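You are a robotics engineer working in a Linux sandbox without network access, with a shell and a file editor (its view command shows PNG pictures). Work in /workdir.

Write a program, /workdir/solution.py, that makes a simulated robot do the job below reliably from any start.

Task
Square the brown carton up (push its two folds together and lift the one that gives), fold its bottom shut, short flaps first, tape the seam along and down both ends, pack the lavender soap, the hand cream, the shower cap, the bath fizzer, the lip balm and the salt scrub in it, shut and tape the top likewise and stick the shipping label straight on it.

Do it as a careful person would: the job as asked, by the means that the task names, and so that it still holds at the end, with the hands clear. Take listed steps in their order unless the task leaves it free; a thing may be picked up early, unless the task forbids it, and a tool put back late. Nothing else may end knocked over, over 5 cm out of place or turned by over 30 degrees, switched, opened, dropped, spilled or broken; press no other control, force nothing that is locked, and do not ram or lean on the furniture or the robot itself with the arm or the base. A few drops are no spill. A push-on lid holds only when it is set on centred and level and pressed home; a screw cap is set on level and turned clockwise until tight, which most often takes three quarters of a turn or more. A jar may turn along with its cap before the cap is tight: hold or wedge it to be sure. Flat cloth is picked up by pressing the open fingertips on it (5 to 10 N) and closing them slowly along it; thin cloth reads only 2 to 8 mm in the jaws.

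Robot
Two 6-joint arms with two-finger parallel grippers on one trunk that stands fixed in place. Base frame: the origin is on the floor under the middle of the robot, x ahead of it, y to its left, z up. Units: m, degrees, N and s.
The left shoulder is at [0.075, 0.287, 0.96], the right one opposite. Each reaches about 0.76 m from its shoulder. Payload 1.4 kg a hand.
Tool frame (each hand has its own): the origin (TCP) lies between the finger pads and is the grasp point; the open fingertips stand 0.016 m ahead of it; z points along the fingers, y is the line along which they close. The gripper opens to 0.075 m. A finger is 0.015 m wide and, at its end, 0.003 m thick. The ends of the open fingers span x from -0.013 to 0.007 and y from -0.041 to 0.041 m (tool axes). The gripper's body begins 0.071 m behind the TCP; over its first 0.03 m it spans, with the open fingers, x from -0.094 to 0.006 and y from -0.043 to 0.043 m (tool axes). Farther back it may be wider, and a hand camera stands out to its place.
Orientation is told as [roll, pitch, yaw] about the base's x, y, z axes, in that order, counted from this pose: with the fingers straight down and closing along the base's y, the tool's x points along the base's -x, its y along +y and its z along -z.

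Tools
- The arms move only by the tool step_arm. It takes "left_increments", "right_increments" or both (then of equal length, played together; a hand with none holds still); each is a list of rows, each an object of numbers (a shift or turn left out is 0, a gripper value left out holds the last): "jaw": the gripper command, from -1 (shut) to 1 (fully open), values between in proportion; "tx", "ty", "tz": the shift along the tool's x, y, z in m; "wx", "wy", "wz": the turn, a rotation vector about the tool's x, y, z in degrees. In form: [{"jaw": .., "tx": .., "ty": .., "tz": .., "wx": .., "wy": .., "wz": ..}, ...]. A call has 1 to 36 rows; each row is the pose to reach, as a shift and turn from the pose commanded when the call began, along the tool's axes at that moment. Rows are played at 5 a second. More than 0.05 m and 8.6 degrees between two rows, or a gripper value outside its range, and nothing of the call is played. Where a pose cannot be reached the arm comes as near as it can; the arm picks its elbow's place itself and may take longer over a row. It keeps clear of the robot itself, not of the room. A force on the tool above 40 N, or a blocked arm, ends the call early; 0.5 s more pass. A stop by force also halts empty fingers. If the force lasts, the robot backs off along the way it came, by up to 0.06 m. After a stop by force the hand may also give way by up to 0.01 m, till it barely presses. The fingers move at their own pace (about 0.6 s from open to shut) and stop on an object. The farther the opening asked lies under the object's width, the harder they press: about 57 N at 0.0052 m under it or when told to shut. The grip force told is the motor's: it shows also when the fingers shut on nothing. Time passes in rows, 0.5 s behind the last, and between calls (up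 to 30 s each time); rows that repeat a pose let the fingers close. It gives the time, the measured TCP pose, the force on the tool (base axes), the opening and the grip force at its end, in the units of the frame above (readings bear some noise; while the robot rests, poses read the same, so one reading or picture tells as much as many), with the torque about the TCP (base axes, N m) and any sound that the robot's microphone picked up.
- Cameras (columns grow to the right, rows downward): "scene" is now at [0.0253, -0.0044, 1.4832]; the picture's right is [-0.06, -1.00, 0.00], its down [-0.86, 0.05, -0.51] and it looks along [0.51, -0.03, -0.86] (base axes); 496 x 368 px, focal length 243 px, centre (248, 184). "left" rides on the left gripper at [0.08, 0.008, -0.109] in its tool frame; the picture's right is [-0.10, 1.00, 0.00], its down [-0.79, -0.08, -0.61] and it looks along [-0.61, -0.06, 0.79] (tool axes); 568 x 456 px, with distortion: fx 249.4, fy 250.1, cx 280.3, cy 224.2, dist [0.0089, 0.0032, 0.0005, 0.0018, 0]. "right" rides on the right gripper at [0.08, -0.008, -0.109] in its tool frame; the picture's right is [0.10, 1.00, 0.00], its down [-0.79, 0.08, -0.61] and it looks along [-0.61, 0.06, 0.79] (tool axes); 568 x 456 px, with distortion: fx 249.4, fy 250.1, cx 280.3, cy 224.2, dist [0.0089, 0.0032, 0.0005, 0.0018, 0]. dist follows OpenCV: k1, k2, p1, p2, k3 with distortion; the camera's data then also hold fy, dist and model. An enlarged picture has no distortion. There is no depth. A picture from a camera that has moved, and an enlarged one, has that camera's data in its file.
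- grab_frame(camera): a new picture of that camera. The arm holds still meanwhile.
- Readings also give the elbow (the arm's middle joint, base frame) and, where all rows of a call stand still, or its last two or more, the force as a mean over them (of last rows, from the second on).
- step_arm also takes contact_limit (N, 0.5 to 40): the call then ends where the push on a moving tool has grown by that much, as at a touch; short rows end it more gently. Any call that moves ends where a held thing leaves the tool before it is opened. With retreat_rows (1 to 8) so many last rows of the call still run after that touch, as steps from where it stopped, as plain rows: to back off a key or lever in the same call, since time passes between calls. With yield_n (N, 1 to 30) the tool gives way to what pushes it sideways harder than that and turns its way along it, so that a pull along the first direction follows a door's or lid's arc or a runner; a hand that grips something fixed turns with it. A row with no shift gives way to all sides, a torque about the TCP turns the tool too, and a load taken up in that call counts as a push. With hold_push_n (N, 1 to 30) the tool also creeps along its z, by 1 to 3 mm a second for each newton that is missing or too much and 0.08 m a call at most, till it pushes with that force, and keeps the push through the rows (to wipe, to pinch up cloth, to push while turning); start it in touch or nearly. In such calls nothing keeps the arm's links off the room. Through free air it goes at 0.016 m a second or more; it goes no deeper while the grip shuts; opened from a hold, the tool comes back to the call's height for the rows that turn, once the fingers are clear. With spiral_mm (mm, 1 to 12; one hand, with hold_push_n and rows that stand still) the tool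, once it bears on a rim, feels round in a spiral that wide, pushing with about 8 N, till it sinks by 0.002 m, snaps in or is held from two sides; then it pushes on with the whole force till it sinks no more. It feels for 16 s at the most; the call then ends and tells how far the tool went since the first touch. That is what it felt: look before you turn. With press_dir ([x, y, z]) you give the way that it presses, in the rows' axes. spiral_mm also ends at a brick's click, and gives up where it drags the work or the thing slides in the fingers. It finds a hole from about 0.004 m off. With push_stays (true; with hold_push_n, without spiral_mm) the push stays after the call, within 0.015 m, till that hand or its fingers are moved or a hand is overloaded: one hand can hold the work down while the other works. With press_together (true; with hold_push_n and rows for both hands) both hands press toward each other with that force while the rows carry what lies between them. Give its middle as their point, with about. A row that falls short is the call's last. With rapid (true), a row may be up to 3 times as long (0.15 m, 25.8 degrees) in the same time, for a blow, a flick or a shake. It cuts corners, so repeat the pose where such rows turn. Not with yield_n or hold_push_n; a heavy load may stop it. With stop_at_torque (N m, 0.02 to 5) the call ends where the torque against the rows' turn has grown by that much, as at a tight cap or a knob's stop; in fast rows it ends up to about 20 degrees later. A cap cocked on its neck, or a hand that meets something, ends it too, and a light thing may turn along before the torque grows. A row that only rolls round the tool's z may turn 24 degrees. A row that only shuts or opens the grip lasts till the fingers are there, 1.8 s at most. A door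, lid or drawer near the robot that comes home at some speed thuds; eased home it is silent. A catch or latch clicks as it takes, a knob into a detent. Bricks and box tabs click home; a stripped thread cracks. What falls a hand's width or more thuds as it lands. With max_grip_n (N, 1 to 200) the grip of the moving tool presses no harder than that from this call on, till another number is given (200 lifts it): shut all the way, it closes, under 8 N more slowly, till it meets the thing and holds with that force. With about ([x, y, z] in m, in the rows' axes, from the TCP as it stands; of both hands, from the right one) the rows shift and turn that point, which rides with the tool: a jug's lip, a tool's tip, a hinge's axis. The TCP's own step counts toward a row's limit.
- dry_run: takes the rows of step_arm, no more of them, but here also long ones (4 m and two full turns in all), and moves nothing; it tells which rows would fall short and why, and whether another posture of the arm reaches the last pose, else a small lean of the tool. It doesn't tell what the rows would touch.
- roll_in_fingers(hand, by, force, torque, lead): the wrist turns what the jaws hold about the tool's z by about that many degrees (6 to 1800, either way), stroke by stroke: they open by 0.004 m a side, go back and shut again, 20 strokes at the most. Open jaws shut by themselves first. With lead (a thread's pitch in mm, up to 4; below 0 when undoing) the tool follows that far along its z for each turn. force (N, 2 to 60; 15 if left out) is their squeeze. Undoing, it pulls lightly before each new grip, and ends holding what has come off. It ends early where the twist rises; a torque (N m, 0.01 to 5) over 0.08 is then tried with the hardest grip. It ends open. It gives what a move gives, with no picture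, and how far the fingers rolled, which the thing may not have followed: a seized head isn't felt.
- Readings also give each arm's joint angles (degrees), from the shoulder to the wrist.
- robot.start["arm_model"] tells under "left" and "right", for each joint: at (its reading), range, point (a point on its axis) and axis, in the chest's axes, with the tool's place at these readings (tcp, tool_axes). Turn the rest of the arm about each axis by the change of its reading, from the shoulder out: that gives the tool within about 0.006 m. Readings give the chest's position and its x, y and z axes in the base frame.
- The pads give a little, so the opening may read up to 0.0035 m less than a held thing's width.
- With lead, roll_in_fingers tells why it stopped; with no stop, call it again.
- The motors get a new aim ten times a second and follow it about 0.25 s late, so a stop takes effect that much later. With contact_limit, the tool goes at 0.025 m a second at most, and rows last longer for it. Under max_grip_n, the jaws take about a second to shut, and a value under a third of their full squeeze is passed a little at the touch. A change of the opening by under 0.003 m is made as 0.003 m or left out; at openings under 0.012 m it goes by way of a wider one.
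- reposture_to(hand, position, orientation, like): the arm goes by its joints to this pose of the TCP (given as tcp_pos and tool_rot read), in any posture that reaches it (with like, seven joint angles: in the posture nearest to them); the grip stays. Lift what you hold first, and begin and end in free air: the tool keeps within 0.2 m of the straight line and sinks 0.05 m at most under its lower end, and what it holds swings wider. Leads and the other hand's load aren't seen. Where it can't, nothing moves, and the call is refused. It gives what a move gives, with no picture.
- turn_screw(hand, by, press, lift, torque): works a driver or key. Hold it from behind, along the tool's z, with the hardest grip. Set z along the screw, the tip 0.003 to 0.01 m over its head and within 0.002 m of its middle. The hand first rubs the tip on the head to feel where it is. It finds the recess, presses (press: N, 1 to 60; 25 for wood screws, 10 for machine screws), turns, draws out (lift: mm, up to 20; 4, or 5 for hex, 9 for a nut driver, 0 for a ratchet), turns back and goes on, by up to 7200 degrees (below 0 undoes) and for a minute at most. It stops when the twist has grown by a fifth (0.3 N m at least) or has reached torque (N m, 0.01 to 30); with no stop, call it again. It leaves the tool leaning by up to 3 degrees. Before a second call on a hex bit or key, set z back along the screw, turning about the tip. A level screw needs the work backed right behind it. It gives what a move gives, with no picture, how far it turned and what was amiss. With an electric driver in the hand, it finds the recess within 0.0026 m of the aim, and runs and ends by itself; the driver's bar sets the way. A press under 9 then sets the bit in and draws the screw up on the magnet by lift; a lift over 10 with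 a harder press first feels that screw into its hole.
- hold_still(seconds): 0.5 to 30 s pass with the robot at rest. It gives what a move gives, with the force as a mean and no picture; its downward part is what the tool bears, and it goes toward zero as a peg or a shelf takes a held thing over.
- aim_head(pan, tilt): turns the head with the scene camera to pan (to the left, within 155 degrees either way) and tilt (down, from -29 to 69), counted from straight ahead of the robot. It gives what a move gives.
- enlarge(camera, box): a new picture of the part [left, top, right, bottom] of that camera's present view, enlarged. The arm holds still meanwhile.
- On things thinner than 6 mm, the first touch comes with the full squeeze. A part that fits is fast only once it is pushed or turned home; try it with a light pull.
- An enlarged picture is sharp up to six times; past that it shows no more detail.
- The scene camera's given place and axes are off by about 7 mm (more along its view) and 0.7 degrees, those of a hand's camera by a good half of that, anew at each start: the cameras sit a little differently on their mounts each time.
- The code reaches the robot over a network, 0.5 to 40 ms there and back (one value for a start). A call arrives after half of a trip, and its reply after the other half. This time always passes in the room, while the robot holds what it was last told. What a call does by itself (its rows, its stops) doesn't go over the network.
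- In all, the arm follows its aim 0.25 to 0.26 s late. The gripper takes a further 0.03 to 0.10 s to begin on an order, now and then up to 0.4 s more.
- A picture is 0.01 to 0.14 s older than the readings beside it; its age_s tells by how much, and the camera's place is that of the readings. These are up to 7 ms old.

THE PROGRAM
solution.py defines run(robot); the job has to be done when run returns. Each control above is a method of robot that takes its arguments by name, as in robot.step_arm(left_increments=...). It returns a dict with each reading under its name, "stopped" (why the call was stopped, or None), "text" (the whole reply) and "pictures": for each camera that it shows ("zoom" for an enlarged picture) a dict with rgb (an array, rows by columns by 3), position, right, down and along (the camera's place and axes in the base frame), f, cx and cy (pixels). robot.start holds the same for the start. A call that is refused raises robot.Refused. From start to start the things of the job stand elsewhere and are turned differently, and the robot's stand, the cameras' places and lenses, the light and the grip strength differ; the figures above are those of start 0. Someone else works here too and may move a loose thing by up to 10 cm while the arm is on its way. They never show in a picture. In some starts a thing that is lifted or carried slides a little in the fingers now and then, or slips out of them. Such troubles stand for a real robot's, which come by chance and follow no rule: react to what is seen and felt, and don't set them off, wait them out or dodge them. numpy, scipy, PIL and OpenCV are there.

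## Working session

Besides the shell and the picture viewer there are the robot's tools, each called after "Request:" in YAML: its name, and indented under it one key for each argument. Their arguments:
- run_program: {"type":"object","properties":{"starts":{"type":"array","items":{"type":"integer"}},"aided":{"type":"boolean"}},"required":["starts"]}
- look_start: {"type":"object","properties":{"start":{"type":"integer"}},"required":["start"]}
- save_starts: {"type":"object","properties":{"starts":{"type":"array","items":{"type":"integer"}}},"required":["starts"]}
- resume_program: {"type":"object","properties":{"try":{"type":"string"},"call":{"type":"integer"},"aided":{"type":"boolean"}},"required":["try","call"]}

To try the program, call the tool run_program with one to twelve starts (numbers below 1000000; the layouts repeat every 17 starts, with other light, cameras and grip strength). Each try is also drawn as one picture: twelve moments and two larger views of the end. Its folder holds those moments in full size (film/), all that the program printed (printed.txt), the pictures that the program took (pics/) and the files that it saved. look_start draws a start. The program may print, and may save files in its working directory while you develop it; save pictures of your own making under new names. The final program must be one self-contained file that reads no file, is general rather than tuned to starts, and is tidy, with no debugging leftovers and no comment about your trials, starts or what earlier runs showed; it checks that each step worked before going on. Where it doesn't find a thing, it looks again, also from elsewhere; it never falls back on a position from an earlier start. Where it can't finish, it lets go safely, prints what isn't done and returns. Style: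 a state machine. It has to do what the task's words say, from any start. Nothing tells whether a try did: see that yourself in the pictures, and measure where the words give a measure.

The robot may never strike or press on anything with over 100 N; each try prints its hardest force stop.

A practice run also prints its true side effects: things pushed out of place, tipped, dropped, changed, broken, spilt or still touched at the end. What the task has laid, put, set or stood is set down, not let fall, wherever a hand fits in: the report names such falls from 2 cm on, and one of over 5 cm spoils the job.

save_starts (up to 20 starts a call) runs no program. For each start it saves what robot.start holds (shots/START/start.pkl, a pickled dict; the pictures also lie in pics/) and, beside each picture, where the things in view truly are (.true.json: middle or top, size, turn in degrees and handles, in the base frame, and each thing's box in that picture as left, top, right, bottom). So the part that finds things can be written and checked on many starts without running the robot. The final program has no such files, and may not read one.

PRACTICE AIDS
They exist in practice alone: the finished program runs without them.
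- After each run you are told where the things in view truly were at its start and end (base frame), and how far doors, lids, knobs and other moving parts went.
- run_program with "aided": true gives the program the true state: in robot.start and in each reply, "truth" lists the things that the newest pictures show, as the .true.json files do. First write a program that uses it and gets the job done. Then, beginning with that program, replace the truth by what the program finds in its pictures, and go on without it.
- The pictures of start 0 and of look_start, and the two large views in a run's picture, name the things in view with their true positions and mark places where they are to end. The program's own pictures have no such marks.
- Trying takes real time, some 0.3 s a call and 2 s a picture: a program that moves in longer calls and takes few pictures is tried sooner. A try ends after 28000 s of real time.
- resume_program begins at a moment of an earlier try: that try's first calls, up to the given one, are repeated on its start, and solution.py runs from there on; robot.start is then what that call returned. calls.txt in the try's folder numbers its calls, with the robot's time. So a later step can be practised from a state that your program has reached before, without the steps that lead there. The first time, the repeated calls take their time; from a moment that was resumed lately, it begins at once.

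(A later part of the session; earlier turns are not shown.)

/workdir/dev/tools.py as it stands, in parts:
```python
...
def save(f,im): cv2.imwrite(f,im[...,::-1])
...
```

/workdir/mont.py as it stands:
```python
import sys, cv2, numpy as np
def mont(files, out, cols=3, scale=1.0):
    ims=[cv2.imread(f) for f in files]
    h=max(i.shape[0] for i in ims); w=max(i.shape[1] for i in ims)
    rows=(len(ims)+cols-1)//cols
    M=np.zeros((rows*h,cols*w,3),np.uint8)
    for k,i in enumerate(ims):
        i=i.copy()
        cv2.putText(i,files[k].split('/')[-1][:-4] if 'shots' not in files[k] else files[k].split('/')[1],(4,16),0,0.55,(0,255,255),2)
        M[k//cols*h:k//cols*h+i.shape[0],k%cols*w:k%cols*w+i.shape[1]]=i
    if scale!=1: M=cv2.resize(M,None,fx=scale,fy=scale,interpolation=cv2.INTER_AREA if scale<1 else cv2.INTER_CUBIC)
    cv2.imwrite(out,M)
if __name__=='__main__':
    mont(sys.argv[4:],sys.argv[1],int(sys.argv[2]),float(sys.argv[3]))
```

View /workdir/runs/076_start2/film.png

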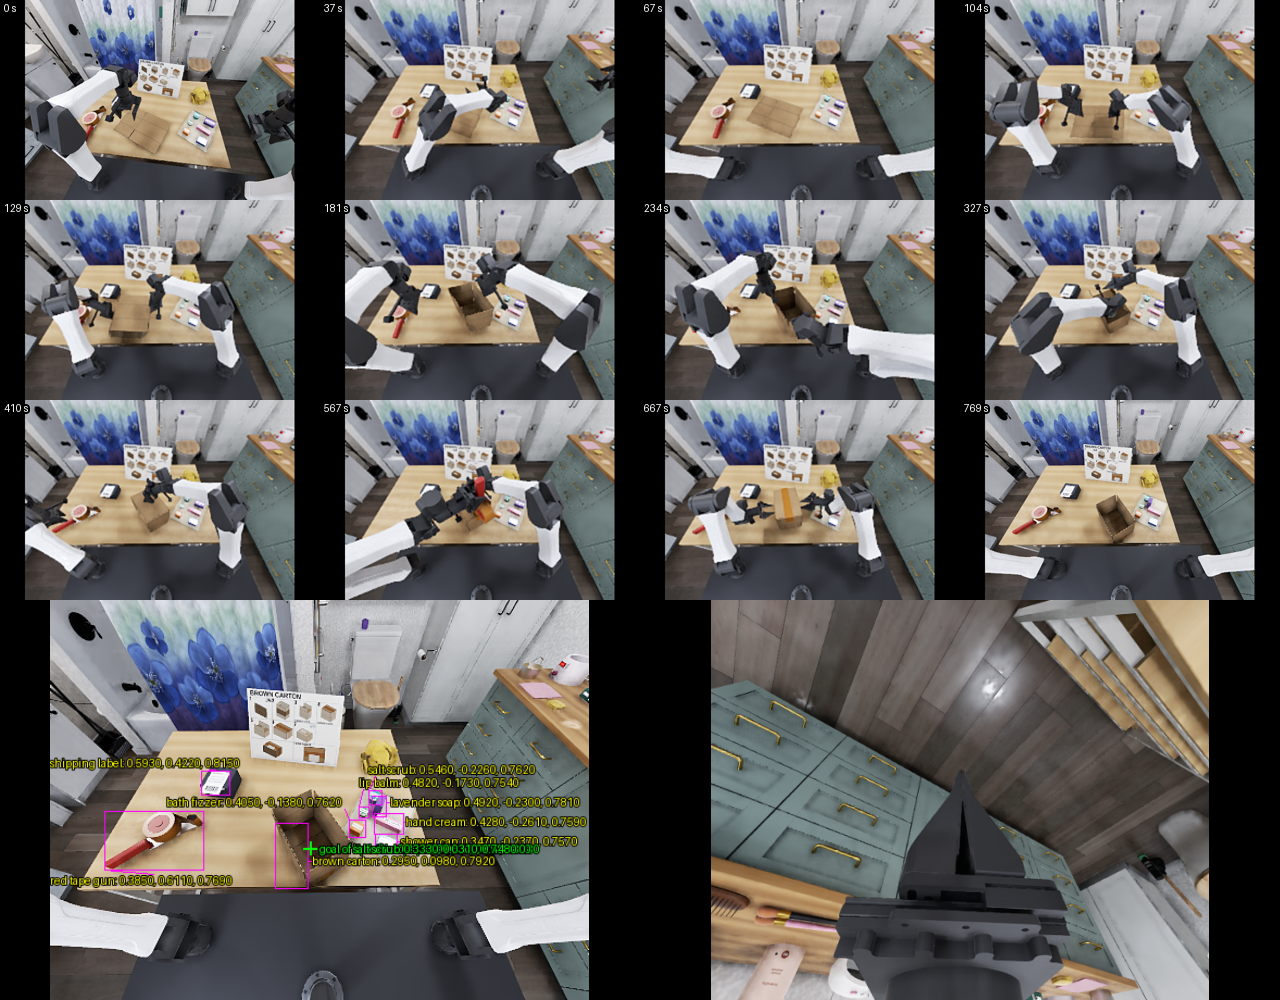

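```bash
cd /workdir && sed -n 445,487p runs/076_start6/log.txt | cut -c1-130; cat dev/pics.py; ls runs/076_start6/pics | grep -v json | grep -v zoom | tail -30 | tr '\n' ' '; cat src/k_tape.py
```

```text
[784] [-0.126  0.097  0.   ] l [-125   -2   98] e[ 1 -2  1] 1d F[3 1 3] w22 | r [ 52   2 114] e[-1  1  1] 1d F[  0   1 -15] w65
   call 785 | heard: rip
[785] ('hover', (-0.092, 0.1183, 0)) l [-93   0 119] e[0 0 1] 0d F[-1 -1 -1] w22 | r [ 53   2 113] e[-1  1  1] 1d F[  0   0 -15] w
   call 786 | heard: rip
[786] [-0.09   0.117  0.   ] l [-91  -1 120] e[-1 -1  3] 1d F[ 0  1 -1] w22 | r [ 53   2 113] e[-1  1  1] 1d F[  0   1 -17] w65
[787] [-0.09   0.117  0.   ] l [-92  -3 121] e[-2 -3  4] 1d F[ 1 -1 -7] w22 | r [ 53   2 113] e[-1  1  1] 1d F[  1  -1 -15] w65
   call 788 | heard: rip
[788] [-0.09   0.117  0.   ] l [-93  -2 121] e[-2 -2  3] 1d F[-1  0 -4] w22 | r [ 53   2 113] e[-1  1  1] 1d F[  0   0 -15] w65
[789] [-0.076  0.118  0.   ] l [-82  -1 120] e[-5 -1 -1] 1d F[ 1  2 -6] w22 | r [ 53   2 113] e[-1  1  1] 1d F[  0   0 -15] w65
      [790] snap 415 15 34 89 90 90 90 90
   choose holding_pose right 2070 room 38 clear 15 apart 60
   call 796 | heard: rip
[796] [-0.04   0.118  8.   ] l [-31   2 120] e[ 9  2 -2] 2d F[ 2 -2 -7] w22 | r [ 10 -53 114] e[0 5 4] 2d F[  0   0 -19] w0
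   call 797 | heard: rip
[797] [-0.01   0.118 19.   ] l [ -9   1 120] e[ 2  1 -2] 1d F[ 2 -1 -6] w22 | r [ 10 -53 114] e[0 5 4] 2d F[  0   0 -18] w0
   call 798 | heard: rip
[798] [ 0.02   0.118 30.   ] l [ 19   0 119] e[-1  0 -3] 0d F[ 3 -1 -7] w22 | r [ 10 -53 114] e[0 5 3] 2d F[  0   0 -18] w0
[799] [ 0.05   0.118 42.   ] l [ 46   2 118] e[-4  2 -3] 1d F[ 3 -2 -9] w22 | r [ 10 -53 114] e[0 5 4] 2d F[  1   0 -18] w0
[800] [ 0.075  0.118 52.   ] l [ 74   1 118] e[-1  1 -4] 1d F[ 1 -1 -8] w22 | r [ 10 -53 114] e[0 5 3] 2d F[ -1   0 -18] w0
   call 801 | heard: rip
[801] [ 0.098  0.118 62.   ] l [ 98   0 118] e[ 0  0 -4] 0d F[ 4 -1 -9] w22 | r [ 10 -53 114] e[0 5 3] 2d F[ -1   0 -18] w0
   call 802 | heard: rip
[802] [ 0.106  0.118 62.   ] l [111  -2 117] e[ 5 -2 -5] 1d F[ 4 -2 -4] w22 | r [ 10 -53 114] e[0 5 3] 2d F[  0   0 -20] w0
[803] ('hover', (np.float64(0.1295), 0.0868, 62)) l [130  -1  90] e[ 1 -1  0] 0d F[ 2 -1 -1] w22 | r [ 10 -53 114] e[0 5 3] 2d F[ 
[804] [ 0.126  0.087 62.   ] l [125   0  90] e[0 0 0] 0d F[-5  1  0] w22 | r [ 10 -53 114] e[0 5 3] 2d F[  0   1 -19] w0
[805] [ 0.126  0.087 62.   ] l [126  -1  90] e[ 1 -1  0] 0d F[-7  3  1] w22 | r [ 10 -53 114] e[0 5 3] 2d F[  0   0 -18] w0
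[806] [ 0.126  0.087 62.   ] l [126   0  91] e[1 0 1] 0d F[-3  0  1] w22 | r [ 10 -53 114] e[0 5 3] 2d F[  0   1 -18] w0
[807] [ 0.126  0.078 62.   ] l [126  -1  84] e[ 0 -1  2] 0d F[-3  0 -2] w22 | r [ 10 -53 114] e[0 5 3] 2d F[  1  -1 -19] w0
[808] [ 0.126  0.069 62.   ] l [126  -2  75] e[ 0 -2  2] 0d F[-6  1 -3] w22 | r [ 10 -53 114] e[0 5 3] 2d F[  0   0 -18] w0
[809] [ 0.126  0.069 62.   ] l [126  -1  74] e[ 0 -1  1] 0d F[-6 -1 -1] w22 | r [ 10 -53 114] e[0 5 3] 2d F[  1   0 -18] w0
      [810] snap 414 15 34 89 90 90 90 90
[811] [ 0.126  0.069 50.   ] l [118   2  75] e[-10   2   2] 3d F[-8  1  1] w22 | r [ 10 -53 114] e[0 5 4] 2d F[ -1   0 -19] w0
[812] [ 0.128  0.069 42.   ] l [117   3  75] e[-12   3   2] 1d F[-8  0  1] w22 | r [  9 -53 114] e[-1  5  3] 2d F[  0   0 -19] w0
   call 813 | heard: snap
[813] [ 0.13   0.069 38.   ] l [118   3  75] e[-13   3   3] 1d F[-10  -1  -1] w22 | r [ 10 -53 114] e[0 5 3] 2d F[  0   1 -19] w0
[815] ('hover', (np.float64(0.1655), 0.1528, 35)) l [167  -1 157] e[ 1 -1  1] 1d F[-2  1  1] w22 | r [ 10 -53 114] e[0 5 4] 2d F[ 
   torn False
      [826] see carton: 411 11 35 90 90 90 90 90 r0.53 n271 | true 407 10 35 89 90 90 90 90
      [827] see carton: 411 11 35 90 90 90 90 90 r0.54 n542 | true 407 10 35 89 90 90 90 90
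   choose look_from left 328 room 20 clear 42 apart 60
   tape [0.53 0.52 0.5  0.49 0.47 0.47 0.45 0.45 0.45 0.46 0.46 0.44] [1.03 1.04 1.04 1.03 1.03 1.02 1.04 1.03 1.04 1.04 1.06 1.04
   tape [0.53 0.52 0.56] [1.3  1.25 1.25]
   tape [0.96 1.01 1.01] [1.03 1.04 1.02]
import sys,glob,re
def pics_of(run):
    calls=[l.split() for l in open(f'/workdir/runs/{run}/calls.txt') if l[0].isdigit()]
    ns=[int(c[0]) for c in calls if c[3] in('enlarge','grab_frame')]
    return ns
if __name__=='__main__':
    run=sys.argv[1]
    calls=[l.split() for l in open(f'/workdir/runs/{run}/calls.txt') if l[0].isdigit()]
    z=[int(c[0]) for c in calls if c[3]=='enlarge']
    fs=sorted(glob.glob(f'/workdir/runs/{run}/pics/*zoom.png'),key=lambda f:int(f.split('/')[-1].split('_')[0]))
    m=dict(zip(z[::-1],fs[::-1]))
    print(' '.join(m[int(a)] for a in sys.argv[2:]))
048_right.png 051_left.png 052_right.png 1046_left.png 1062_left.png 187_left.png 216_left.png 232_left.png 388_left.png 392_left.png 398_left.png 457_left.png 520_right.png 543_right.png 566_right.png 592_right.png 616_right.png 639_right.png 801_left.png 807_left.png 812_left.png 820_left.png 826_left.png 831_left.png 887_left.png 915_left.png 919_left.png 924_left.png 979_left.png 981_left.png # ------------------------------------------------------------------ taping

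LEG = 0.045                # how far the tape goes down each end


def gun_pose(S, x, z, tilt):
    """The left tool with the gun over the seam and its roller at x, z; with no tilt the gun points straight down."""
    return S @ pose([x, 0, z], spin(1, tilt) @ np.column_stack([-Z, -X, Y])) @ TO_TAPE


def closing_place(g, rim):
    """Where the carton is best stood to be folded shut and taped."""
    near, O = V(0.39, 0.02, 32), pose()
    gun = np.r_[hand_balls(0.02), gun_load(TO_TAPE).balls]
    tools = [('left', [gun_pose(O, x, rim + z, tilt)], gun) for x, z, tilt in ((-0.145, -LEG, 0), (-0.11, 0.02, 0), (0.13, -LEG, 62), (0.16, -LEG, 33))]
    tools += [('left', [bar(O, rim, up)], hand_balls(0)) for up in (0, 0.05)]
    body = Solid((-0.115, -0.08, 0), (0.115, 0.08, 0.075), step=0.025).points

    def cost(rows):
        return crowding(g, g.carton, flat(*rows.T), body, tools) + (((rows - near) / (0.07, 0.1, 14)) ** 2).sum(1)

    return flat(*cheapest(cost, near, (0.025, 0.035, 5))[0])


class Roller:
    """Leads the gun's roller over the faces of the carton; places are (x, z, tilt) in the carton's frame."""

    def __init__(self, g):
        self.g, self.S, self.free = g, g.carton.frame, np.zeros(6)

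    def hover(self, *places):
        self.g.forget('left')
        self.g.bias['left'] = self.free
        self.g.move({'left': [gun_pose(self.S, *p) for p in places]}, v=0.05, w=25)
        self.g.settle('left', near=0.003)
        self.free = self.g.bias['left']
        self.g.show(('hover', places[-1]), F=self.g.carton.frame)  # dev

    def roll(self, places, normal, force, pull=1.0):
        g, n, ahead = self.g, self.S[:3, :3] @ V(normal[0], 0, normal[1]), self.S[:3, :3] @ V(normal[1], 0, -normal[0])
        for p in places:
            g.push['left'], g.drag['left'] = -force * n, pull * ahead
            g.follow({'left': gun_pose(self.S, *p)}, v=0.08, w=25, most=5)
            g.show(np.round(p, 3), F=self.g.carton.frame)  # dev
            if abs(ahead @ g.error('left')) > 0.016:
                self.hover(*[p + off * V(*normal, 0) for off in (0.012, 0.002)])
                if abs(ahead @ g.error('left')) > 0.016:
                    raise Trouble('the roller is caught')

    def land(self, place, normal, force):
        """Presses on a face and takes the place where it is felt for the true one."""
        for share in (0.5, 1, 1):
            self.roll([place], normal, share * force, 0)
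        n = self.S[:3, :3] @ V(normal[0], 0, normal[1])
        off = n @ self.g.error('left')
        if abs(off) > 0.018:
            raise Trouble('the roller does not meet the carton')
        self.S, self.g.bias['left'] = shifted(self.S, -off * n), self.free


def bring_gun(g, S, x, z):
    """Takes the gun to a place off the carton's near end. If it turns in the fingers on the way, it is laid down and taken anew."""
    options = [[shifted(gun_pose(S, x, z + up, 0), y * S[:3, 1])] for y in (0.05, 0.035, 0.02, 0) for up in (0.02, 0.05)]
    for _ in range(3):
        take_gun(g, TO_TAPE)
        load = g.load['left']
        T = options[choose(g, 'left', options, hand=np.r_[hand_balls(0.02), load.balls], cost=np.linspace(0, 0.5, 8))][0]
        above = shifted(T, Z * (TABLE + g.carton.rim + 0.055 - at(T, load.point)[2]))
        for goal in (about(above, SHOULDER['left'], Z, 48), above, T):
            g.travel('left', goal)
        slip = gun_slip(g)
        if np.linalg.norm(at(slip, load.point) - load.point) < 0.014:
            return
        load.home = load.home @ inv(slip)
        g.put_back('left')
    raise Trouble('the tape gun does not stay put in the fingers')


def tape(g, leg):
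    """Lays tape up the near end, along the seam and down the far end, and cuts it."""
    rim, gun = g.carton.rim, Roller(g)
    end, top, low = HALF[0] + CARD + ROLLER, rim + CARD + ROLLER, rim + CARD - leg
    bring_gun(g, gun.S, -end - 0.022, low)
    gun.hover((-end - 0.018, low, 0))
    g.heard = ''
    gun.land((-end, low, 0), (-1, 0), 5.5)
    g.snap(at(gun.S, Z * rim))  # dev
    gun.roll([(-end, z, 0) for z in ((low + rim) / 2 - 0.008, rim - 0.018)], (-1, 0), 5.5)
    gun.roll([(-end, rim - 0.006, 0)], (-1, 0), 3.5)
    gun.hover((-end + 0.003, top, 0), (-0.108, top + 0.002, 0), (-0.092, top, 0))
    gun.land((-0.09, top - 0.001, 0), (0, 1), 6)
    gun.roll([(-0.076, top, 0)], (0, 1), 7.5, 0)
    g.snap(at(gun.S, Z * rim))  # dev
    step_aside(g)
    gun.roll([(x, top, a) for x, a in ((-0.04, 8), (-0.01, 19), (0.02, 30), (0.05, 42), (0.075, 52), (0.098, 62))], (0, 1), 7.5)
    gun.roll([(0.106, top, 62)], (0, 1), 3.5)
    gun.hover((end + 0.002, top - 0.003, 62), (end + 0.004, rim - 0.016, 62))
    gun.land((end, rim - 0.016, 62), (1, 0), 6.5)
    low += 0.008
    gun.roll([(end, z, 62) for z in ((rim - 0.016 + low) / 2, low, low)], (1, 0), 6.5)
    g.snap(at(gun.S, Z * rim))  # dev
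    torn, g.heard = 'snap' in g.heard, ''
    for out, tilt, force in ((0.001, 50, 6.5), (0.003, 42, 7), (0.005, 38, 8), (0.007, 34, 9), (0.011, 27, 9)):
        if 'snap' not in g.heard:
            gun.roll([(end + out, low, tilt)], (1, 0), force, 0)
    gun.hover((end + 0.035, low, 30), (end + 0.04, rim + 0.05, 35))
    if 'snap' not in g.heard:
        gun.hover((end, rim + 0.09, 15))
    log('   torn', torn)  # dev


def tape_holds(g):
    """Whether a strip, redder than the card beside it, runs all along the seam and down both ends."""
    S, top, end = g.carton.frame, g.carton.rim + CARD, HALF[0] + CARD
    legs = [[(x, 0, top - down) for down in (0.009, 0.017, 0.025)] for x in (-end, end)]
    near = g.close_up(g.carton)
    far = g.look_from('left', at(S, legs[1][1]), S[:3, :3] @ V(-1, 0, -0.7), 0.2)
    for view, line in ((near, [(x, 0, top) for x in np.linspace(-0.095, 0.095, 12)]), (near, legs[0]), (far, legs[1])):
        strip, left, right = (view.colour(at(S, line + y * Y)) for y in (0, 0.052, -0.052))
        red, _, blue = (2 * strip / (left + right)).T
        log('   tape', (blue / red).round(2), red.round(2))  # dev
        if np.sum((blue > 0.75 * red) | (red < 0.6)) > 1:
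            return False
    return True


def holding_pose(g, blocks=(), other=None, cost=0.0):
    """The right tool with its tips on the shut carton, beside the seam."""
    S, rim = g.carton.frame, g.carton.rim
    options = [[tip(at(S, [0.01, -0.058, rim + 0.008]), R)] for R in POSTURES]
    return options[choose(g, 'right', options, [[block(S, (-0.115, -0.08, 0), (0.115, 0.08, rim)), *blocks]], other=other, cost=cost)][0]


def hold_down(g, T):
    g.follow({'right': shifted(T, 0.006 * Z)}, v=0.05)
    g.push['right'] = -20 * Z
    g.follow({'right': [T, T]}, v=0.04)


def lift_off(g, h, height=0.04):
    g.relax(h)
    g.move({h: shifted(g.aim[h], height * Z)}, v=0.07)


def step_aside(g):
    """The right hand leaves the seam to the roller and holds the carton down beside it."""
    lane = block(g.carton.frame, (-0.3, -GUN_HALF, g.carton.rim + 0.02), (0.4, 0.1, 0.6))
    T = holding_pose(g, [lane], cost=(3 - (POSTURES * g.aim['right'][:3, :3]).sum((1, 2))) / 2)
    lift_off(g, 'right', 0.025)
    g.move({'right': shifted(T, 0.025 * Z)}, v=0.1, width={'right': 0})
    hold_down(g, T)
```

```bash
cd /workdir && P=runs/076_start6/pics; python3 mont.py pics/m.png 3 0.8 $P/457_left.png $P/887_left.png $P/981_left.png $(python3 dev/pics.py 076_start6 810 826 916) && echo ok
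```

```text
ok
```

View /workdir/pics/m.png

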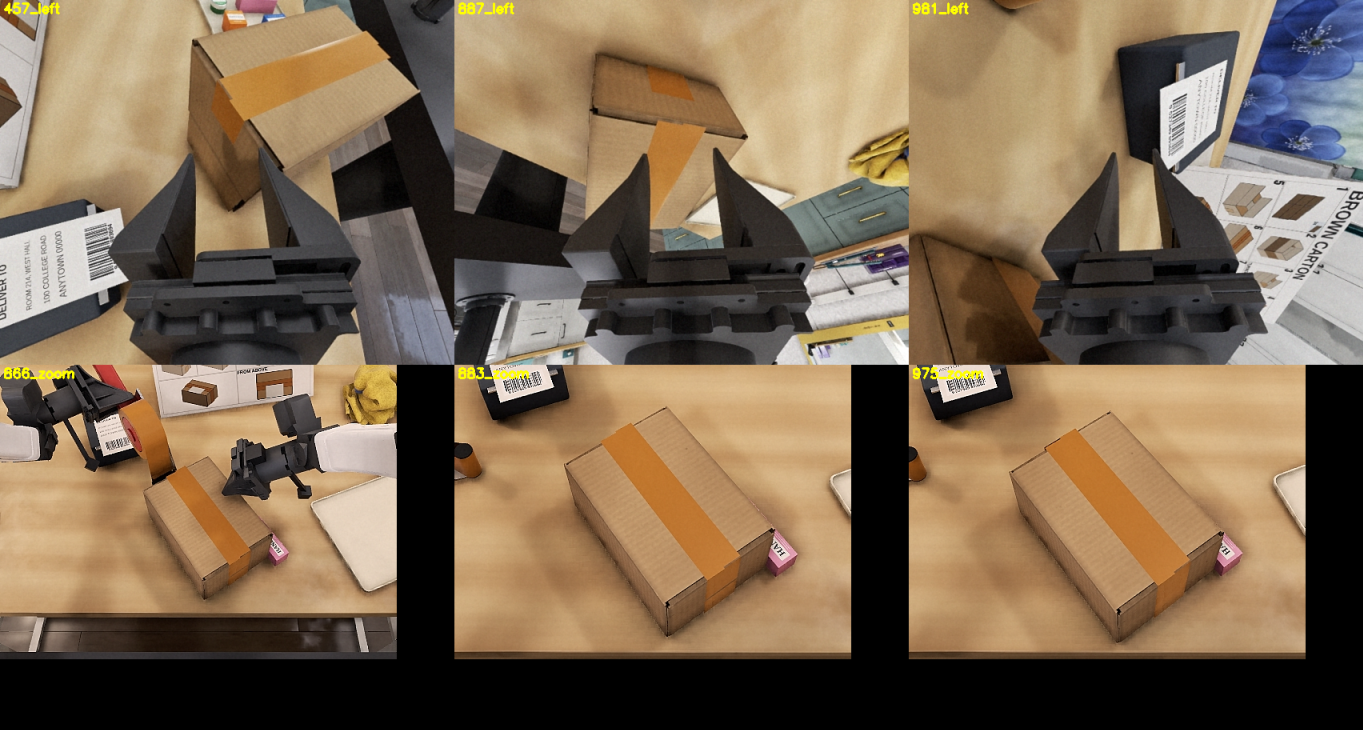

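```bash
cd /workdir && ls runs/076_start6/pics | grep -v json | grep left | sort -n | tail -6; python3 -c "
from PIL import Image
P='runs/076_start6/pics/'
a=Image.open(P+'887_left.png').crop((150,40,400,240)).resize((750,600),Image.LANCZOS)
b=Image.open(P+'979_left.png').crop((150,40,400,240)).resize((750,600),Image.LANCZOS)
m=Image.new('RGB',(1500,600));m.paste(a,(0,0));m.paste(b,(750,0));m.save('pics/m.png')"
```

```text
919_left.png
924_left.png
979_left.png
981_left.png
1046_left.png
1062_left.png
```

View /workdir/pics/m.png

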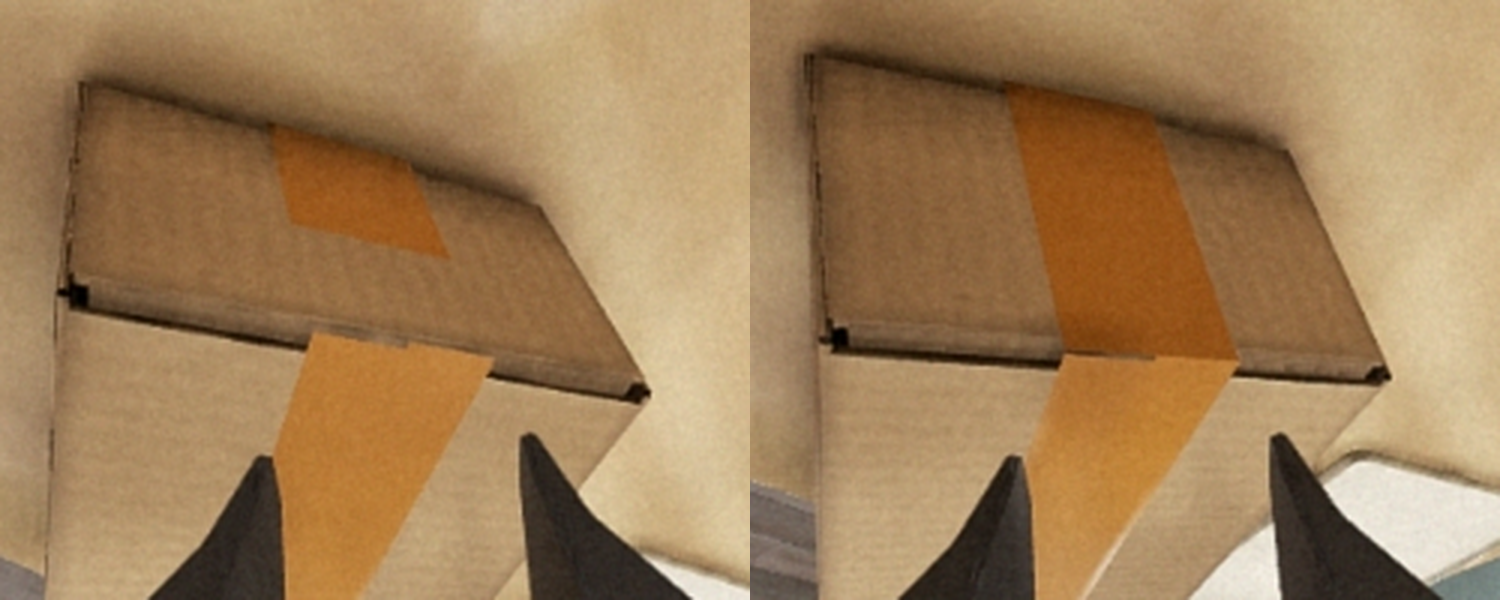

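```bash
cd /workdir && for s in 0 15 6 2; do echo "start $s"; awk '/^== tape/{p=1; printf "\nTAPE: "} /torn/{p=0} p{ if ($0 ~ /heard/) {sub(/.*heard: /,""); printf "<%s> ", $0} else if ($0 ~ /hover/) {printf "\n  hover "} else if ($0 ~ /^\[[0-9]+\] \[/) { match($0,/l \[[^]]*\]/); a=substr($0,RSTART+3,RLENGTH-4); match($0,/F\[[^]]*\]/); f=substr($0,RSTART+2,RLENGTH-3); split(a,A," "); split(f,F," "); printf "%d,%d:F%d,%d  ", A[1],A[3],F[1],F[3] } else if ($0 ~ /snap [0-9]/) { printf "{%s %s %s} ", $3,$4,$5 } else if ($0 ~ /see carton/) { printf "S{%s %s %s} ", $4,$5,$6 } }' runs/076_start$s/log.txt; echo; done; grep -h "   tape \[" runs/076_start{0,15,6}/log.txt | cut -c1-70
```

```text
start 0

TAPE: S{426 17 32} {430 14 32} {429 15 32} 
  hover -126,136:F4,0  <rip> -127,136:F2,1  -119,138:F4,2  {438 19 33} <rip> -118,153:F6,2  <rip> -118,160:F5,2  -117,171:F3,3  
  hover <rip> -83,193:F0,-5  -84,194:F0,-3  -84,195:F0,-6  <rip> -76,195:F1,-6  {438 19 33} <rip> -24,194:F3,-8  <rip> -2,194:F2,-6  <rip> 22,194:F3,-9  <rip> 56,193:F3,-9  <rip> 83,193:F4,-6  <rip> 104,193:F5,-7  <rip> 113,192:F5,-3  
  hover <rip> 136,160:F-3,2  133,164:F-2,1  122,170:F-7,2  <rip> 121,154:F-10,0  120,149:F-1,-2  121,147:F-6,-2  {424 14 37} 121,148:F-10,1  <snap> 120,150:F-10,1  
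  hover 
start 15

TAPE: S{369 84 30} {375 79 32} {375 79 32} 
  hover -123,136:F3,0  <rip> -124,137:F3,0  -125,137:F5,0  {376 79 32} <rip> -124,153:F3,3  <rip> -124,162:F5,2  -123,172:F4,4  
  hover <rip> -90,195:F1,-4  -91,196:F-1,-3  -90,197:F1,-5  -80,196:F1,-4  {377 79 33} <rip> -34,195:F2,-7  -9,194:F2,-7  <rip> 15,193:F-1,-7  <rip> 46,193:F4,-7  <rip> 74,193:F3,-8  <rip> 97,192:F1,-8  <rip> 110,191:F4,-2  
  hover <rip> 131,162:F-7,0  131,166:F-2,0  129,168:F-2,1  128,159:F-8,0  <rip> 127,151:F-4,-1  128,148:F-6,-1  {374 77 33} 128,147:F-10,1  128,150:F-7,0  128,150:F-8,-1  <snap> 121,151:F-10,0  <rip, snap> 
  hover 
start 6

TAPE: S{408 37 32} {411 29 33} {411 30 33} 
  hover -125,137:F2,-1  <rip> -126,136:F7,-1  -126,136:F6,-1  {411 30 33} <rip> -126,150:F5,3  -126,160:F5,2  <rip> -125,171:F3,2  
  hover <rip> -92,194:F1,-4  -93,195:F1,-5  -92,196:F1,-4  <rip> -83,195:F2,-6  {411 30 33} <rip> -34,195:F2,-7  <rip> -8,194:F4,-7  <rip> 15,193:F3,-8  <rip> 45,193:F3,-7  <rip> 72,193:F4,-9  <rip> 96,193:F4,-8  107,192:F0,-3  
  hover <rip> 126,163:F-5,0  126,165:F-9,2  126,167:F-2,0  <rip> 126,157:F-5,-1  126,149:F-4,-1  120,149:F-6,1  {406 26 35} 119,150:F-11,-1  <snap> 118,147:F-8,0  
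  hover 
TAPE: S{409 24 35} {415 15 34} {415 15 34} 
  hover -124,61:F4,1  <rip> -125,61:F5,3  -126,62:F4,-1  {415 15 34} <rip> -125,77:F6,2  -125,86:F4,4  -125,98:F3,3  <rip> 
  hover <rip> -91,120:F0,-1  -92,121:F1,-7  <rip> -93,121:F-1,-4  -82,120:F1,-6  {415 15 34} <rip> -31,120:F2,-7  <rip> -9,120:F2,-6  <rip> 19,119:F3,-7  46,118:F3,-9  74,118:F1,-8  <rip> 98,118:F4,-9  <rip> 111,117:F4,-4  
  hover 125,90:F-5,0  126,90:F-7,1  126,91:F-3,1  126,84:F-3,-2  126,75:F-6,-3  126,74:F-6,-1  {414 15 34} 118,75:F-8,1  117,75:F-8,1  <snap> 118,75:F-10,-1  
  hover 
TAPE: S{411 12 36} {407 10 35} {407 10 35} 
  hover -126,47:F4,-1  <rip> -127,47:F6,1  -127,49:F5,1  {407 10 35} <snap, rip> -128,70:F4,3  -128,86:F7,3  <rip> -126,99:F3,4  
  hover <rip> -93,120:F0,-2  -94,121:F1,-7  -93,121:F0,-4  -84,121:F1,-6  {407 10 35} <rip> -33,120:F2,-10  <rip> -5,120:F2,-5  <rip> 19,119:F2,-6  <rip> 46,119:F3,-8  <rip> 72,119:F3,-8  <rip> 98,119:F3,-8  107,118:F0,-3  
  hover 124,90:F-7,2  <rip> 124,89:F-4,2  124,89:F-8,1  <rip> 124,77:F-4,-2  <rip> 125,60:F-4,0  126,60:F-6,0  {407 10 35} 116,65:F-9,2  <snap> 115,64:F-10,1  
  hover 
start 2

TAPE: S{404 70 32} {408 66 33} {407 67 33} 
  hover -124,134:F3,-1  <rip> -125,133:F5,-2  -126,133:F4,2  {408 67 33} <rip> -126,146:F4,2  -120,160:F5,3  -118,174:F1,2  
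  hover <rip> -89,196:F1,-7  -89,196:F-1,-4  -89,197:F-1,-7  -81,197:F1,-7  {414 70 34} -33,196:F2,-8  <snap, rip> -8,195:F2,-7  <rip> 16,194:F3,-7  <rip> 49,194:F4,-6  <rip> 71,193:F4,-9  <rip> 98,193:F5,-7  105,192:F3,-4  <rip> 
  hover 99,191:F2,-6  
  hover <snap> S{418 68 34} 
TAPE: S{409 80 42} S{418 69 34} {415 70 34} {415 70 34} 
  hover <rip> -129,133:F4,3  -130,134:F5,3  -131,134:F5,1  {415 71 34} <rip> -130,148:F4,3  -130,159:F5,-1  <rip> -129,170:F4,4  
  hover <rip> -95,194:F1,-1  -97,195:F0,-7  -96,194:F0,-7  <rip> -85,194:F1,-8  {415 71 34} <rip> -35,193:F1,-3  -18,193:F3,-9  <rip> 13,192:F4,-6  <rip> 38,192:F4,-8  <rip> 71,192:F3,-8  <rip> 93,191:F4,-6  101,191:F4,-3  
  hover <rip> 124,159:F-8,1  124,161:F-2,1  121,164:F-3,1  <rip> 121,155:F-5,-1  120,147:F-6,-2  121,146:F-6,-2  {411 70 35} 113,148:F-9,1  112,145:F-9,0  <snap> 113,148:F-6,2  <rip, snap> 
  hover 
   tape [0.55 0.54 0.5  0.49 0.48 0.46 0.46 0.46 0.46 0.45 0.46 0.45] 
   tape [0.5  0.47 0.47] [1.11 1.16 1.17]
   tape [0.42 0.43 0.44] [1.06 1.07 1.08]
   tape [0.49 0.48 0.48 0.45 0.46 0.46 0.46 0.44 0.43 0.42 0.45 0.42] 
   tape [0.49 0.48 0.47] [1.15 1.2  1.19]
   tape [0.49 0.51 0.5 ] [1.11 1.12 1.12]
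   tape [0.5  0.49 0.47 0.47 0.46 0.46 0.44 0.44 0.44 0.45 0.45 0.46] 
   tape [0.48 0.47 0.46] [1.18 1.18 1.14]
   tape [0.37 0.44 0.43] [1.25 1.2  1.28]
   tape [0.53 0.52 0.5  0.49 0.47 0.47 0.45 0.45 0.45 0.46 0.46 0.44] 
   tape [0.53 0.52 0.56] [1.3  1.25 1.25]
   tape [0.96 1.01 1.01] [1.03 1.04 1.02]
   tape [0.54 0.52 0.5  0.5  0.48 0.47 0.45 0.45 0.44 0.45 0.46 0.46] 
   tape [0.61 0.57 0.58] [1.42 1.26 1.26]
   tape [0.37 0.38 0.37] [1.07 1.06 1.06]
```

```bash
cd /workdir && cat src/b_plan.py && cat src/o_job.py
```

```text
# ---------------------------------------------------------------- planning

FIXED = [block(pose(), (-0.08, -0.425, 0.85), (0.157, 0.425, 0.895)), block(pose(), (-0.075, -0.035, 0.89), (0, 0.035, 1.6)),
         block(pose(), (-0.08, -0.07, 1.4), (0.08, 0.07, 1.6)), block(pose(), (0.1, -1, 0.6), (1.2, 1, TABLE))]
POSTURES = np.array([turn(spin(2, way) @ X, lean) @ spin(2, roll) @ DOWN for lean in range(0, 71, 10)
                     for way in np.linspace(0, 360, max(1, int(36 * sin(lean))), endpoint=False) for roll in range(0, 360, 15)])


def hand_balls(width, tips=True):
    """Balls (x, y, z, radius in the tool frame) that stand for a gripper, with or without its fingertips."""
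    finger = ((0.0145, -0.008, 0.0015), (0.003, -0.014, 0.003), (-0.01, -0.022, 0.0045), (-0.03, -0.048, 0.0075),
              (-0.045, -0.074, 0.01), (-0.06, -0.1, 0.012))
    out = [(x, s * (width / 2 + r), z, r) for s in (-1, 1) for z, back, r in finger[0 if tips else 2:]
           for x in np.linspace(back + r, 0.006 - r, 2 + int(-back / 0.03))]
    out += [(x, y, -0.081, 0.011) for x in np.linspace(-0.084, -0.004, 4) for y in (-0.033, 0, 0.033)]
    out += [(-0.044, 0, z, 0.036) for z in (-0.115, -0.14)]
    return np.array(out + [(0.088, 0, -0.12, 0.02)] + [(x, 0, -0.13, 0.01) for x in (0.005, 0.03, 0.055)])


def balls(h, Q, hand):
    """Centres (postures x balls x 3) and radii of the balls that stand for an arm."""
    (shoulder, elbow, wrist, flange), R = links(h, np.atleast_2d(Q))
    root = elbow + R[1] @ V(0.05, 0, 0.06)
    arm = [shoulder + (elbow - shoulder) * k for k in (0.5, 0.75, 1)] + [root + (wrist - root) * k for k in np.linspace(0, 1, 6)]
    arm += [flange + R[2] @ (Z * z) for z in (0, 0.04, 0.07)]
    tool = flange[:, None] + (hand[:, :3] + TOOL) @ R[3].transpose(0, 2, 1)
    return np.concatenate([np.stack(arm, 1), tool], 1), np.r_[0.05, 0.05, 0.06, [0.04] * 5, 0.047, [0.04] * 3, hand[:, 3]]


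def swept(h, poses, hand):
    """The balls of an arm at all of the tool's poses."""
    P, r = balls(h, ik(h, np.array(poses))[0], hand)
    return np.concatenate(P), np.tile(r, len(P))


def clearance(P, r, blocks, other=None):
    """The least distance, up to 6 cm, of each posture's balls from the boxes and from the balls of the other arm."""
    best, lo, hi = np.full(len(P), 0.06), P.min(0), P.max(0)
    for Ti, half in blocks:
        near = np.all(np.abs(at(Ti, (lo + hi) / 2)) - (hi - lo) / 2 @ np.abs(Ti[:3, :3]).T - half < r[:, None] + 0.06, 1)
        if near.any():
            x, y, z = np.moveaxis(np.abs(at(Ti, P[:, near])) - half, -1, 0)
            outside = np.sqrt(np.maximum(x, 0) ** 2 + np.maximum(y, 0) ** 2 + np.maximum(z, 0) ** 2)
            best = np.minimum(best, (outside + np.minimum(np.maximum(x, np.maximum(y, z)), 0) - r[near]).min(1))
    if other is not None:
        O, radius = other
        d = np.sqrt(np.maximum((P * P).sum(-1)[..., None] + (O * O).sum(-1) - 2 * P @ O.T, 0))
        best = np.minimum(best, (d - r[:, None] - radius).min((1, 2)))
    return best


def lack(value, wanted):
    return np.maximum(0, 1 - value / wanted) ** 2


def route(h, start, goal, hand, blocks, other, margin=0.025):
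    """Postures from start to goal that keep the margin, or as much of it as the two ends allow."""
    scale, rng = V(1.5, 1.5, 1.2, 0.7, 0.6, 0.4), np.random.default_rng(0)
    least = min(5, ik(h, fk(h, np.array([start, goal])))[1].min() - 1)

    def free(Q):
        same, room = ik(h, fk(h, np.atleast_2d(Q)))
        return np.where((room > least) & (np.abs(same - Q).max(-1) < 1), clearance(*balls(h, Q, hand), blocks, other), -1)

    def clear(a, b):
        Q = a + (b - a) * np.linspace(0, 1, 2 + int(np.abs((b - a) * scale).max() / 3))[:, None]
        near_ends = [c + 0.0005 * np.linalg.norm((Q - q) * scale, axis=1) for c, q in zip(ends, (start, goal))]
        return np.all(free(Q) >= np.minimum(margin, np.minimum(*near_ends)))

    def length(way):
        """How far the hand goes with its load, and how high."""
        Q = np.concatenate([np.linspace(a, b, 6) for a, b in zip(way, way[1:])])
        P = (fk(h, Q) @ np.r_[hand[-1, :3], 1])[:, :3]
        return np.linalg.norm(np.diff(P, axis=0), axis=1) @ (0.3 + P[1:, 2] - TABLE) + 0.001 * np.linalg.norm(np.diff(Q, axis=0) * scale, axis=1).sum()

    def tighten(way):
        for k in range(200 * (len(way) - 2)):
            i = 1 + k % (len(way) - 2)
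            a, q, b = way[i - 1:i + 2]
            p = q + rng.random(6) * (rng.random(6) < 0.3) * ((a + b) / 2 - q) + rng.normal(size=6) * rng.uniform(0, 6) / scale
            if length([a, p, b]) < length([a, q, b]) - 0.002 and clear(a, p) and clear(p, b):
                way[i] = p
        return way

    ends = np.minimum(free([start, goal]) - 0.002, margin)
    if clear(start, goal):
        return [start, goal]
    trees = [[start]], [[goal]]
    for k in range(2000):
        q = start + (goal - start) * rng.uniform(-0.1, 1.1) + rng.normal(size=6) * (6 + k * 0.04) / scale
        q = np.clip(q, LIMITS[:, 0] + 6, LIMITS[:, 1] - 6)
        if free(q)[0] < margin:
            continue
        near = [min(tree, key=lambda way: np.linalg.norm((way[-1] - q) * scale) + 10 * len(way)) for tree in trees]
        linked = [clear(way[-1], q) for way in near]
        if all(linked):
            way, out, i = near[0] + [q] + near[1][::-1], [start], 0
            while i < len(way) - 1:
                i = next(j for j in range(len(way) - 1, i, -1) if j == i + 1 or clear(way[i], way[j]))
                out.append(way[i])
            return tighten(out)
        for tree, way, ok in zip(trees, near, linked):
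            if ok:
                tree.append(way + [q])
    raise Trouble(f'there is no free way for the {h} arm')


def trace(g, h, points, scenes, other=None, width=0.0, cost_of=None):
    """Tool poses that take the fingertips through the points with reach and clearance to spare, turning little on the way."""
    R, blocks, stages = POSTURES, FIXED + g.boxes(g.carton), []
    quat = Rotation.from_matrix(R).as_quat()
    for k, p in enumerate(points):
        T, hand = pose(p - R @ TIP, R), hand_balls(np.broadcast_to(width, len(points))[k], tips=False)
        Q, room = ik(h, T)
        ok = np.flatnonzero(room > min(2, room.max() - 3))
        cost = 2 * lack(room[ok], 20) + (0 if cost_of is None else cost_of(k, R[ok]))
        clear = clearance(*balls(h, Q[ok], hand), blocks + scenes[k % len(scenes)])
        cost += 2 * lack(clear, 0.015)
        keep = np.argsort(cost)[:400]
        ok, cost, clear, back = ok[keep], cost[keep], clear[keep], None
        if other is not None:
            apart = clearance(*balls(h, Q[ok], hand), [], other)
            cost += 3 * lack(apart, 0.035)
            clear = np.minimum(clear, apart)  # dev
        if stages:
            move = np.degrees(2 * np.arccos(np.minimum(1, np.abs(quat[ok] @ quat[stages[-1][0]].T))))
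            total = stages[-1][1] + move / 60 + 0.3 * (move / 20) ** 2
            back, cost = total.argmin(1), cost + total.min(1)
        stages.append((ok, cost, back, T[ok], room[ok], clear))
    i, out = stages[-1][1].argmin(), []
    notes = []  # dev
    for _, _, back, T, room, clear in stages[::-1]:
        out.append(T[i])
        notes.append(f'{room[i]:.0f}/{clear[i] * 1000:.0f}')  # dev
        i = i if back is None else back[i]
    log('   trace', h, round(stages[-1][1].min(), 1), *notes[::-1])  # dev
    return out[::-1]


def merits(g, h, options, scenes=((),), width=0.0, other=None, cost=0.0, hand=None, but=None):
    """For paths (options x steps x poses): how much reach and clearance they have to spare, less their cost; from 1 on it is ample.

    The thing that is worked on, the carton unless it is given as but, counts only by the boxes in scenes, for each step."""
    Q, room = ik(h, np.asarray(options))
    room, hand = room.min(1), hand_balls(width, tips=False) if hand is None else hand
    ok = np.argsort(np.broadcast_to(cost, len(room)) - np.minimum(room, 20) / 15)[:400]
    clear, apart, blocks = np.full(len(room), -1.0), np.full(len(room), 0.06), FIXED + g.boxes(but or g.carton)
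    steps = [balls(h, Q[ok, k], hand) for k in range(Q.shape[1])]
    clear[ok] = np.min([clearance(*b, blocks + list(scenes[k % len(scenes)])) for k, b in enumerate(steps)], 0)
    apart[ok] = np.min([clearance(*b, [], other) for b in steps], 0)
    spare = np.array([room / 15, clear / 0.01, apart / 0.03])
    g.spared = room, clear, apart  # dev
    return np.minimum(spare.min(0), 1) + 0.1 * np.minimum(spare, 2).sum(0) - 0.3 - cost


def choose(g, h, options, *args, **more):
    i = int(merits(g, h, options, *args, **more).argmax())
    log('   choose', sys._getframe(1).f_code.co_name, h, i, 'room %.0f clear %.0f apart %.0f' % tuple(v[i] * k for v, k in zip(g.spared, (1, 1000, 1000))))  # dev
    return i


def crowding(g, thing, F, body, tools, margin=0.03, overhang=0):
    """For level frames F of a thing: how much its body's points lack clearance and table, and its tool poses reach and clearance.

    Each of the tools is a hand, the poses of which it needs any one, and the hand's balls."""
    blocks, P = g.boxes(thing), body @ F[:, :3, :3].transpose(0, 2, 1) + F[:, None, :3, 3]
    cost = 3 * lack(clearance(P, np.zeros(len(body)), blocks), margin) + 3 * lack(g.inside_table(P).min(1) + overhang, 0.02)
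    for h, options, hand in tools:
        Q, room = ik(h, (F[:, None] @ np.array(options)).reshape(-1, 4, 4))
        cost += (lack(room, 20) + lack(clearance(*balls(h, Q, hand), FIXED[:3] + blocks), 0.02)).reshape(len(F), -1).min(1)
    return cost


def cheapest(cost, near, spread):
    """The row of numbers with the least cost, and that cost; rows are drawn ever closer round the best so far."""
    rng, best = np.random.default_rng(0), V(*near)
    for share in (1, 0.6, 0.35, 0.2, 0.1):
        rows = np.r_[[best], best + share * V(*spread) * rng.normal(size=(100, len(best)))]
        costs = cost(rows)
        best = rows[costs.argmin()]
    return best, costs.min()


# ----------------------------------------------------------------- the job

class Job:
    """A state machine. Each state does one step and checks it; the next one follows from what is seen and what has been done."""

    STEPS = {'calibrate': 'measuring the cameras and arms', 'survey': 'finding the things', 'lay_out': 'making room round the carton',
             'square': 'squaring the carton up', 'overbend': 'bending its walls square', 'stand': 'standing it on end',
             'ready_gun': 'laying the tape gun ready', 'near_flap': 'folding the first short flap', 'far_flap': 'folding the second short flap',
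             'right_flap': 'folding the first long flap', 'left_flap': 'folding the second long flap', 'tape': 'taping the seam',
             'tip_over': 'tipping the carton over', 'set_upright': 'setting it upright',
             'pack': 'packing', 'peel': 'peeling the label off its feeder', 'label': 'laying the label on', 'rub': 'rubbing it down',
             'tidy': 'putting the tape gun back'}
    TRIES = 4

    def __init__(self, g):
        self.g, self.done, self.failures = g, set(), dict.fromkeys(self.STEPS, 0)
        self.gun_home, self.gun_spot, self.slides, self.legs = None, None, 0, {STANDING: LEG, UPRIGHT: LEG}

    def state(self):
        g, carton, done = self.g, self.g.carton, self.done
        top = carton.way == UPRIGHT
        wanted = {'calibrate': 'calibrate' not in done, 'survey': 'survey' not in done}
        if carton.way == LYING:
            wanted |= {'lay_out': 'lay_out' not in done, 'square': carton.angle < 25, 'overbend': carton.angle < 68, 'stand': True}
        wanted |= {'ready_gun': UPRIGHT not in carton.taped and not gun_lies_at(g, self.gun_spot), 'tip_over': carton.way == STANDING and carton.taped,
                   'set_upright': carton.way == SIDEWAYS, 'pack': top and g.goods}
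        if carton.way not in carton.taped:
            wanted |= {name: (name, top) not in done for name in ('near_flap', 'far_flap', 'right_flap', 'left_flap', 'tape')}
        wanted |= {name: name not in done for name in ('peel', 'label', 'rub', 'tidy')}
        return next((name for name, needed in wanted.items() if needed), None)

    def run(self):
        while state := self.state():
            self.g.enter(self, state)  # dev
            try:
                getattr(self, state)()
            except (Trouble, self.g.robot.Refused) as trouble:
                print(f'Trouble with {self.STEPS[state]}: {trouble}')
                log('TROUBLE', state, trouble); self.g.show()  # dev
                self.failures[state] += 1
                if self.g.strict: return  # dev
                self.recover()
                if self.failures[state] >= self.TRIES:
                    print(f'Not done: {self.STEPS[state]}, and all that comes after it.')
                    return
        print('The job is done.')

    def attempt(self, step, subject):
        for _ in range(2):
            try:
                return step(subject)
            except (Trouble, self.g.robot.Refused) as trouble:
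                print(f'Trouble while starting afresh: {trouble}')
                log('TROUBLE recover', step.__name__, trouble)  # dev

    def recover(self):
        """Lets go, takes the hands out of the way and looks at everything anew."""
        g = self.g
        for step, h in ((g.let_go, 'left'), (g.let_go, 'right'), (g.park, 'right'), (g.park, 'left')):
            self.attempt(step, h)
        for thing in sorted(g.things, key=lambda thing: thing.lost):
            self.attempt(g.review, thing)

    def see_carton(self):
        self.g.stand_back(*HANDS)
        self.g.look(self.g.carton)
        return self.g.carton

    def calibrate(self):
        self.g.eyes.calibrate()
        self.done.add('calibrate')

    def survey(self):
        self.g.survey()
        self.gun_home = self.g.gun.x
        self.done.add('survey')

    def lay_out(self):
        g = self.g
        goal, cost = squaring_place(g)
        log('   lay out', g.carton.x[:3], best_shift(g), '->', goal, cost)  # dev
        if self.slides == 3 or best_shift(g)[1] < squaring_cost(g, goal[None])[0] + 0.25 * (1 + self.slides):
            self.done.add('lay_out')
            return
        self.slides += 1
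        slide_flat(g, flat(*goal[:3]))
        g.look(g.carton)

    def square(self):
        g = self.g
        push_folds(g, best_shift(g)[0], min(1.4, 1 + 0.2 * self.failures['square']))
        g.look(g.carton)
        if g.carton.angle < 25:
            raise Trouble('the carton has not opened')

    def overbend(self):
        overbend(self.g)
        if self.see_carton().angle < 68:
            raise Trouble('the carton has sprung back too far')

    def stand(self):
        stand_up(self.g, 'right', STANDING, closing_place(self.g, WALL + FLAP) @ pose(HALF[1] * cos(self.g.carton.angle) * X))
        if self.see_carton().way != STANDING:
            raise Trouble('the carton does not stand')

    def ready_gun(self):
        self.gun_spot = gun_place(self.g, self.gun_home)
        move_gun(self.g, self.gun_spot)

    def folded(self, state, which, least):
        carton = self.see_carton()
        if carton.flaps[which] < least:
            raise Trouble('the flap has sprung back')
        self.done.add((state, carton.way == UPRIGHT))

    def near_flap(self):
        crease_short(self.g, NEAR, closing_place(self.g, self.g.carton.rim))
        self.folded('near_flap', NEAR, 45)

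    def far_flap(self):
        crease_short(self.g, FAR, closing_place(self.g, self.g.carton.rim))
        self.folded('far_flap', FAR, 55)

    def right_flap(self):
        crease_first_long(self.g)
        self.folded('right_flap', RIGHT, 15)

    def left_flap(self):
        crease_second_long(self.g)
        self.folded('left_flap', LEFT, 15)

    def tape(self):
        g, carton, hand = self.g, self.g.carton, np.r_[hand_balls(0.02), gun_load(TO_TAPE).balls]
        shut_long(g, swept('left', [gun_pose(carton.frame, x, carton.rim + z, 0) for x, z in ((-0.145, -LEG), (-0.125, 0.02), (-0.075, 0.015))], hand))
        tape(g, self.legs[carton.way])
        lift_off(g, 'right')
        g.stand_back('right')
        g.put_back('left')
        carton.taped.add(carton.way)
        self.see_carton()
        if not tape_holds(g):
            carton.taped.remove(carton.way)
            self.legs[carton.way] += 0.012
            raise Trouble('the tape does not hold the seam shut')

    def tip_over(self):
        g = self.g
        goal = tipping_place(g)
        for tilt in (0, 90):
            if tilt or np.any(gap(g.carton.frame, goal) > (0.02, 6)):
                carry(g, goal, tilt)
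                self.see_carton()
        if g.carton.way == STANDING:
            raise Trouble('the carton has not tipped over')

    def set_upright(self):
        stand_up(self.g, 'left', UPRIGHT, packing_place(self.g))
        if self.see_carton().way != UPRIGHT:
            raise Trouble('the carton does not stand')

    def pack(self):
        pack(self.g, self.g.goods[0])
        if not self.g.goods:
            self.see_carton()

    def peel(self):
        g = self.g
        peel_label(g)
        g.travel('left', shifted(laying_way(g)[0], 0.04 * Z))
        if find_label(g, g.feeder.frame @ pose(0.076 * Z), (0.013, 0.013, 6)) is not None:
            raise Trouble('the label is still on its feeder')
        g.feeder.shape = BARE_FEEDER
        self.done.add('peel')

    def label(self):
        lay_label(self.g)
        self.done.add('label')

    def see_label(self):
        L = find_label(self.g, self.see_carton().frame @ ON_CARTON, (0.04, 0.04, 20))
        if L is None:
            raise Trouble('the label is not seen on the carton')
        return L

    def rub(self):
        rub_label(self.g, self.see_label())
        askew = gap(self.see_label(), self.g.carton.frame)[1]
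        if askew > 5:
            print(f'Not done: the label is {askew:.0f} degrees askew.')
        self.done.add('rub')

    def tidy(self):
        move_gun(self.g, self.gun_home)
        for h in HANDS:
            self.g.park(h)
        self.done.add('tidy')
```

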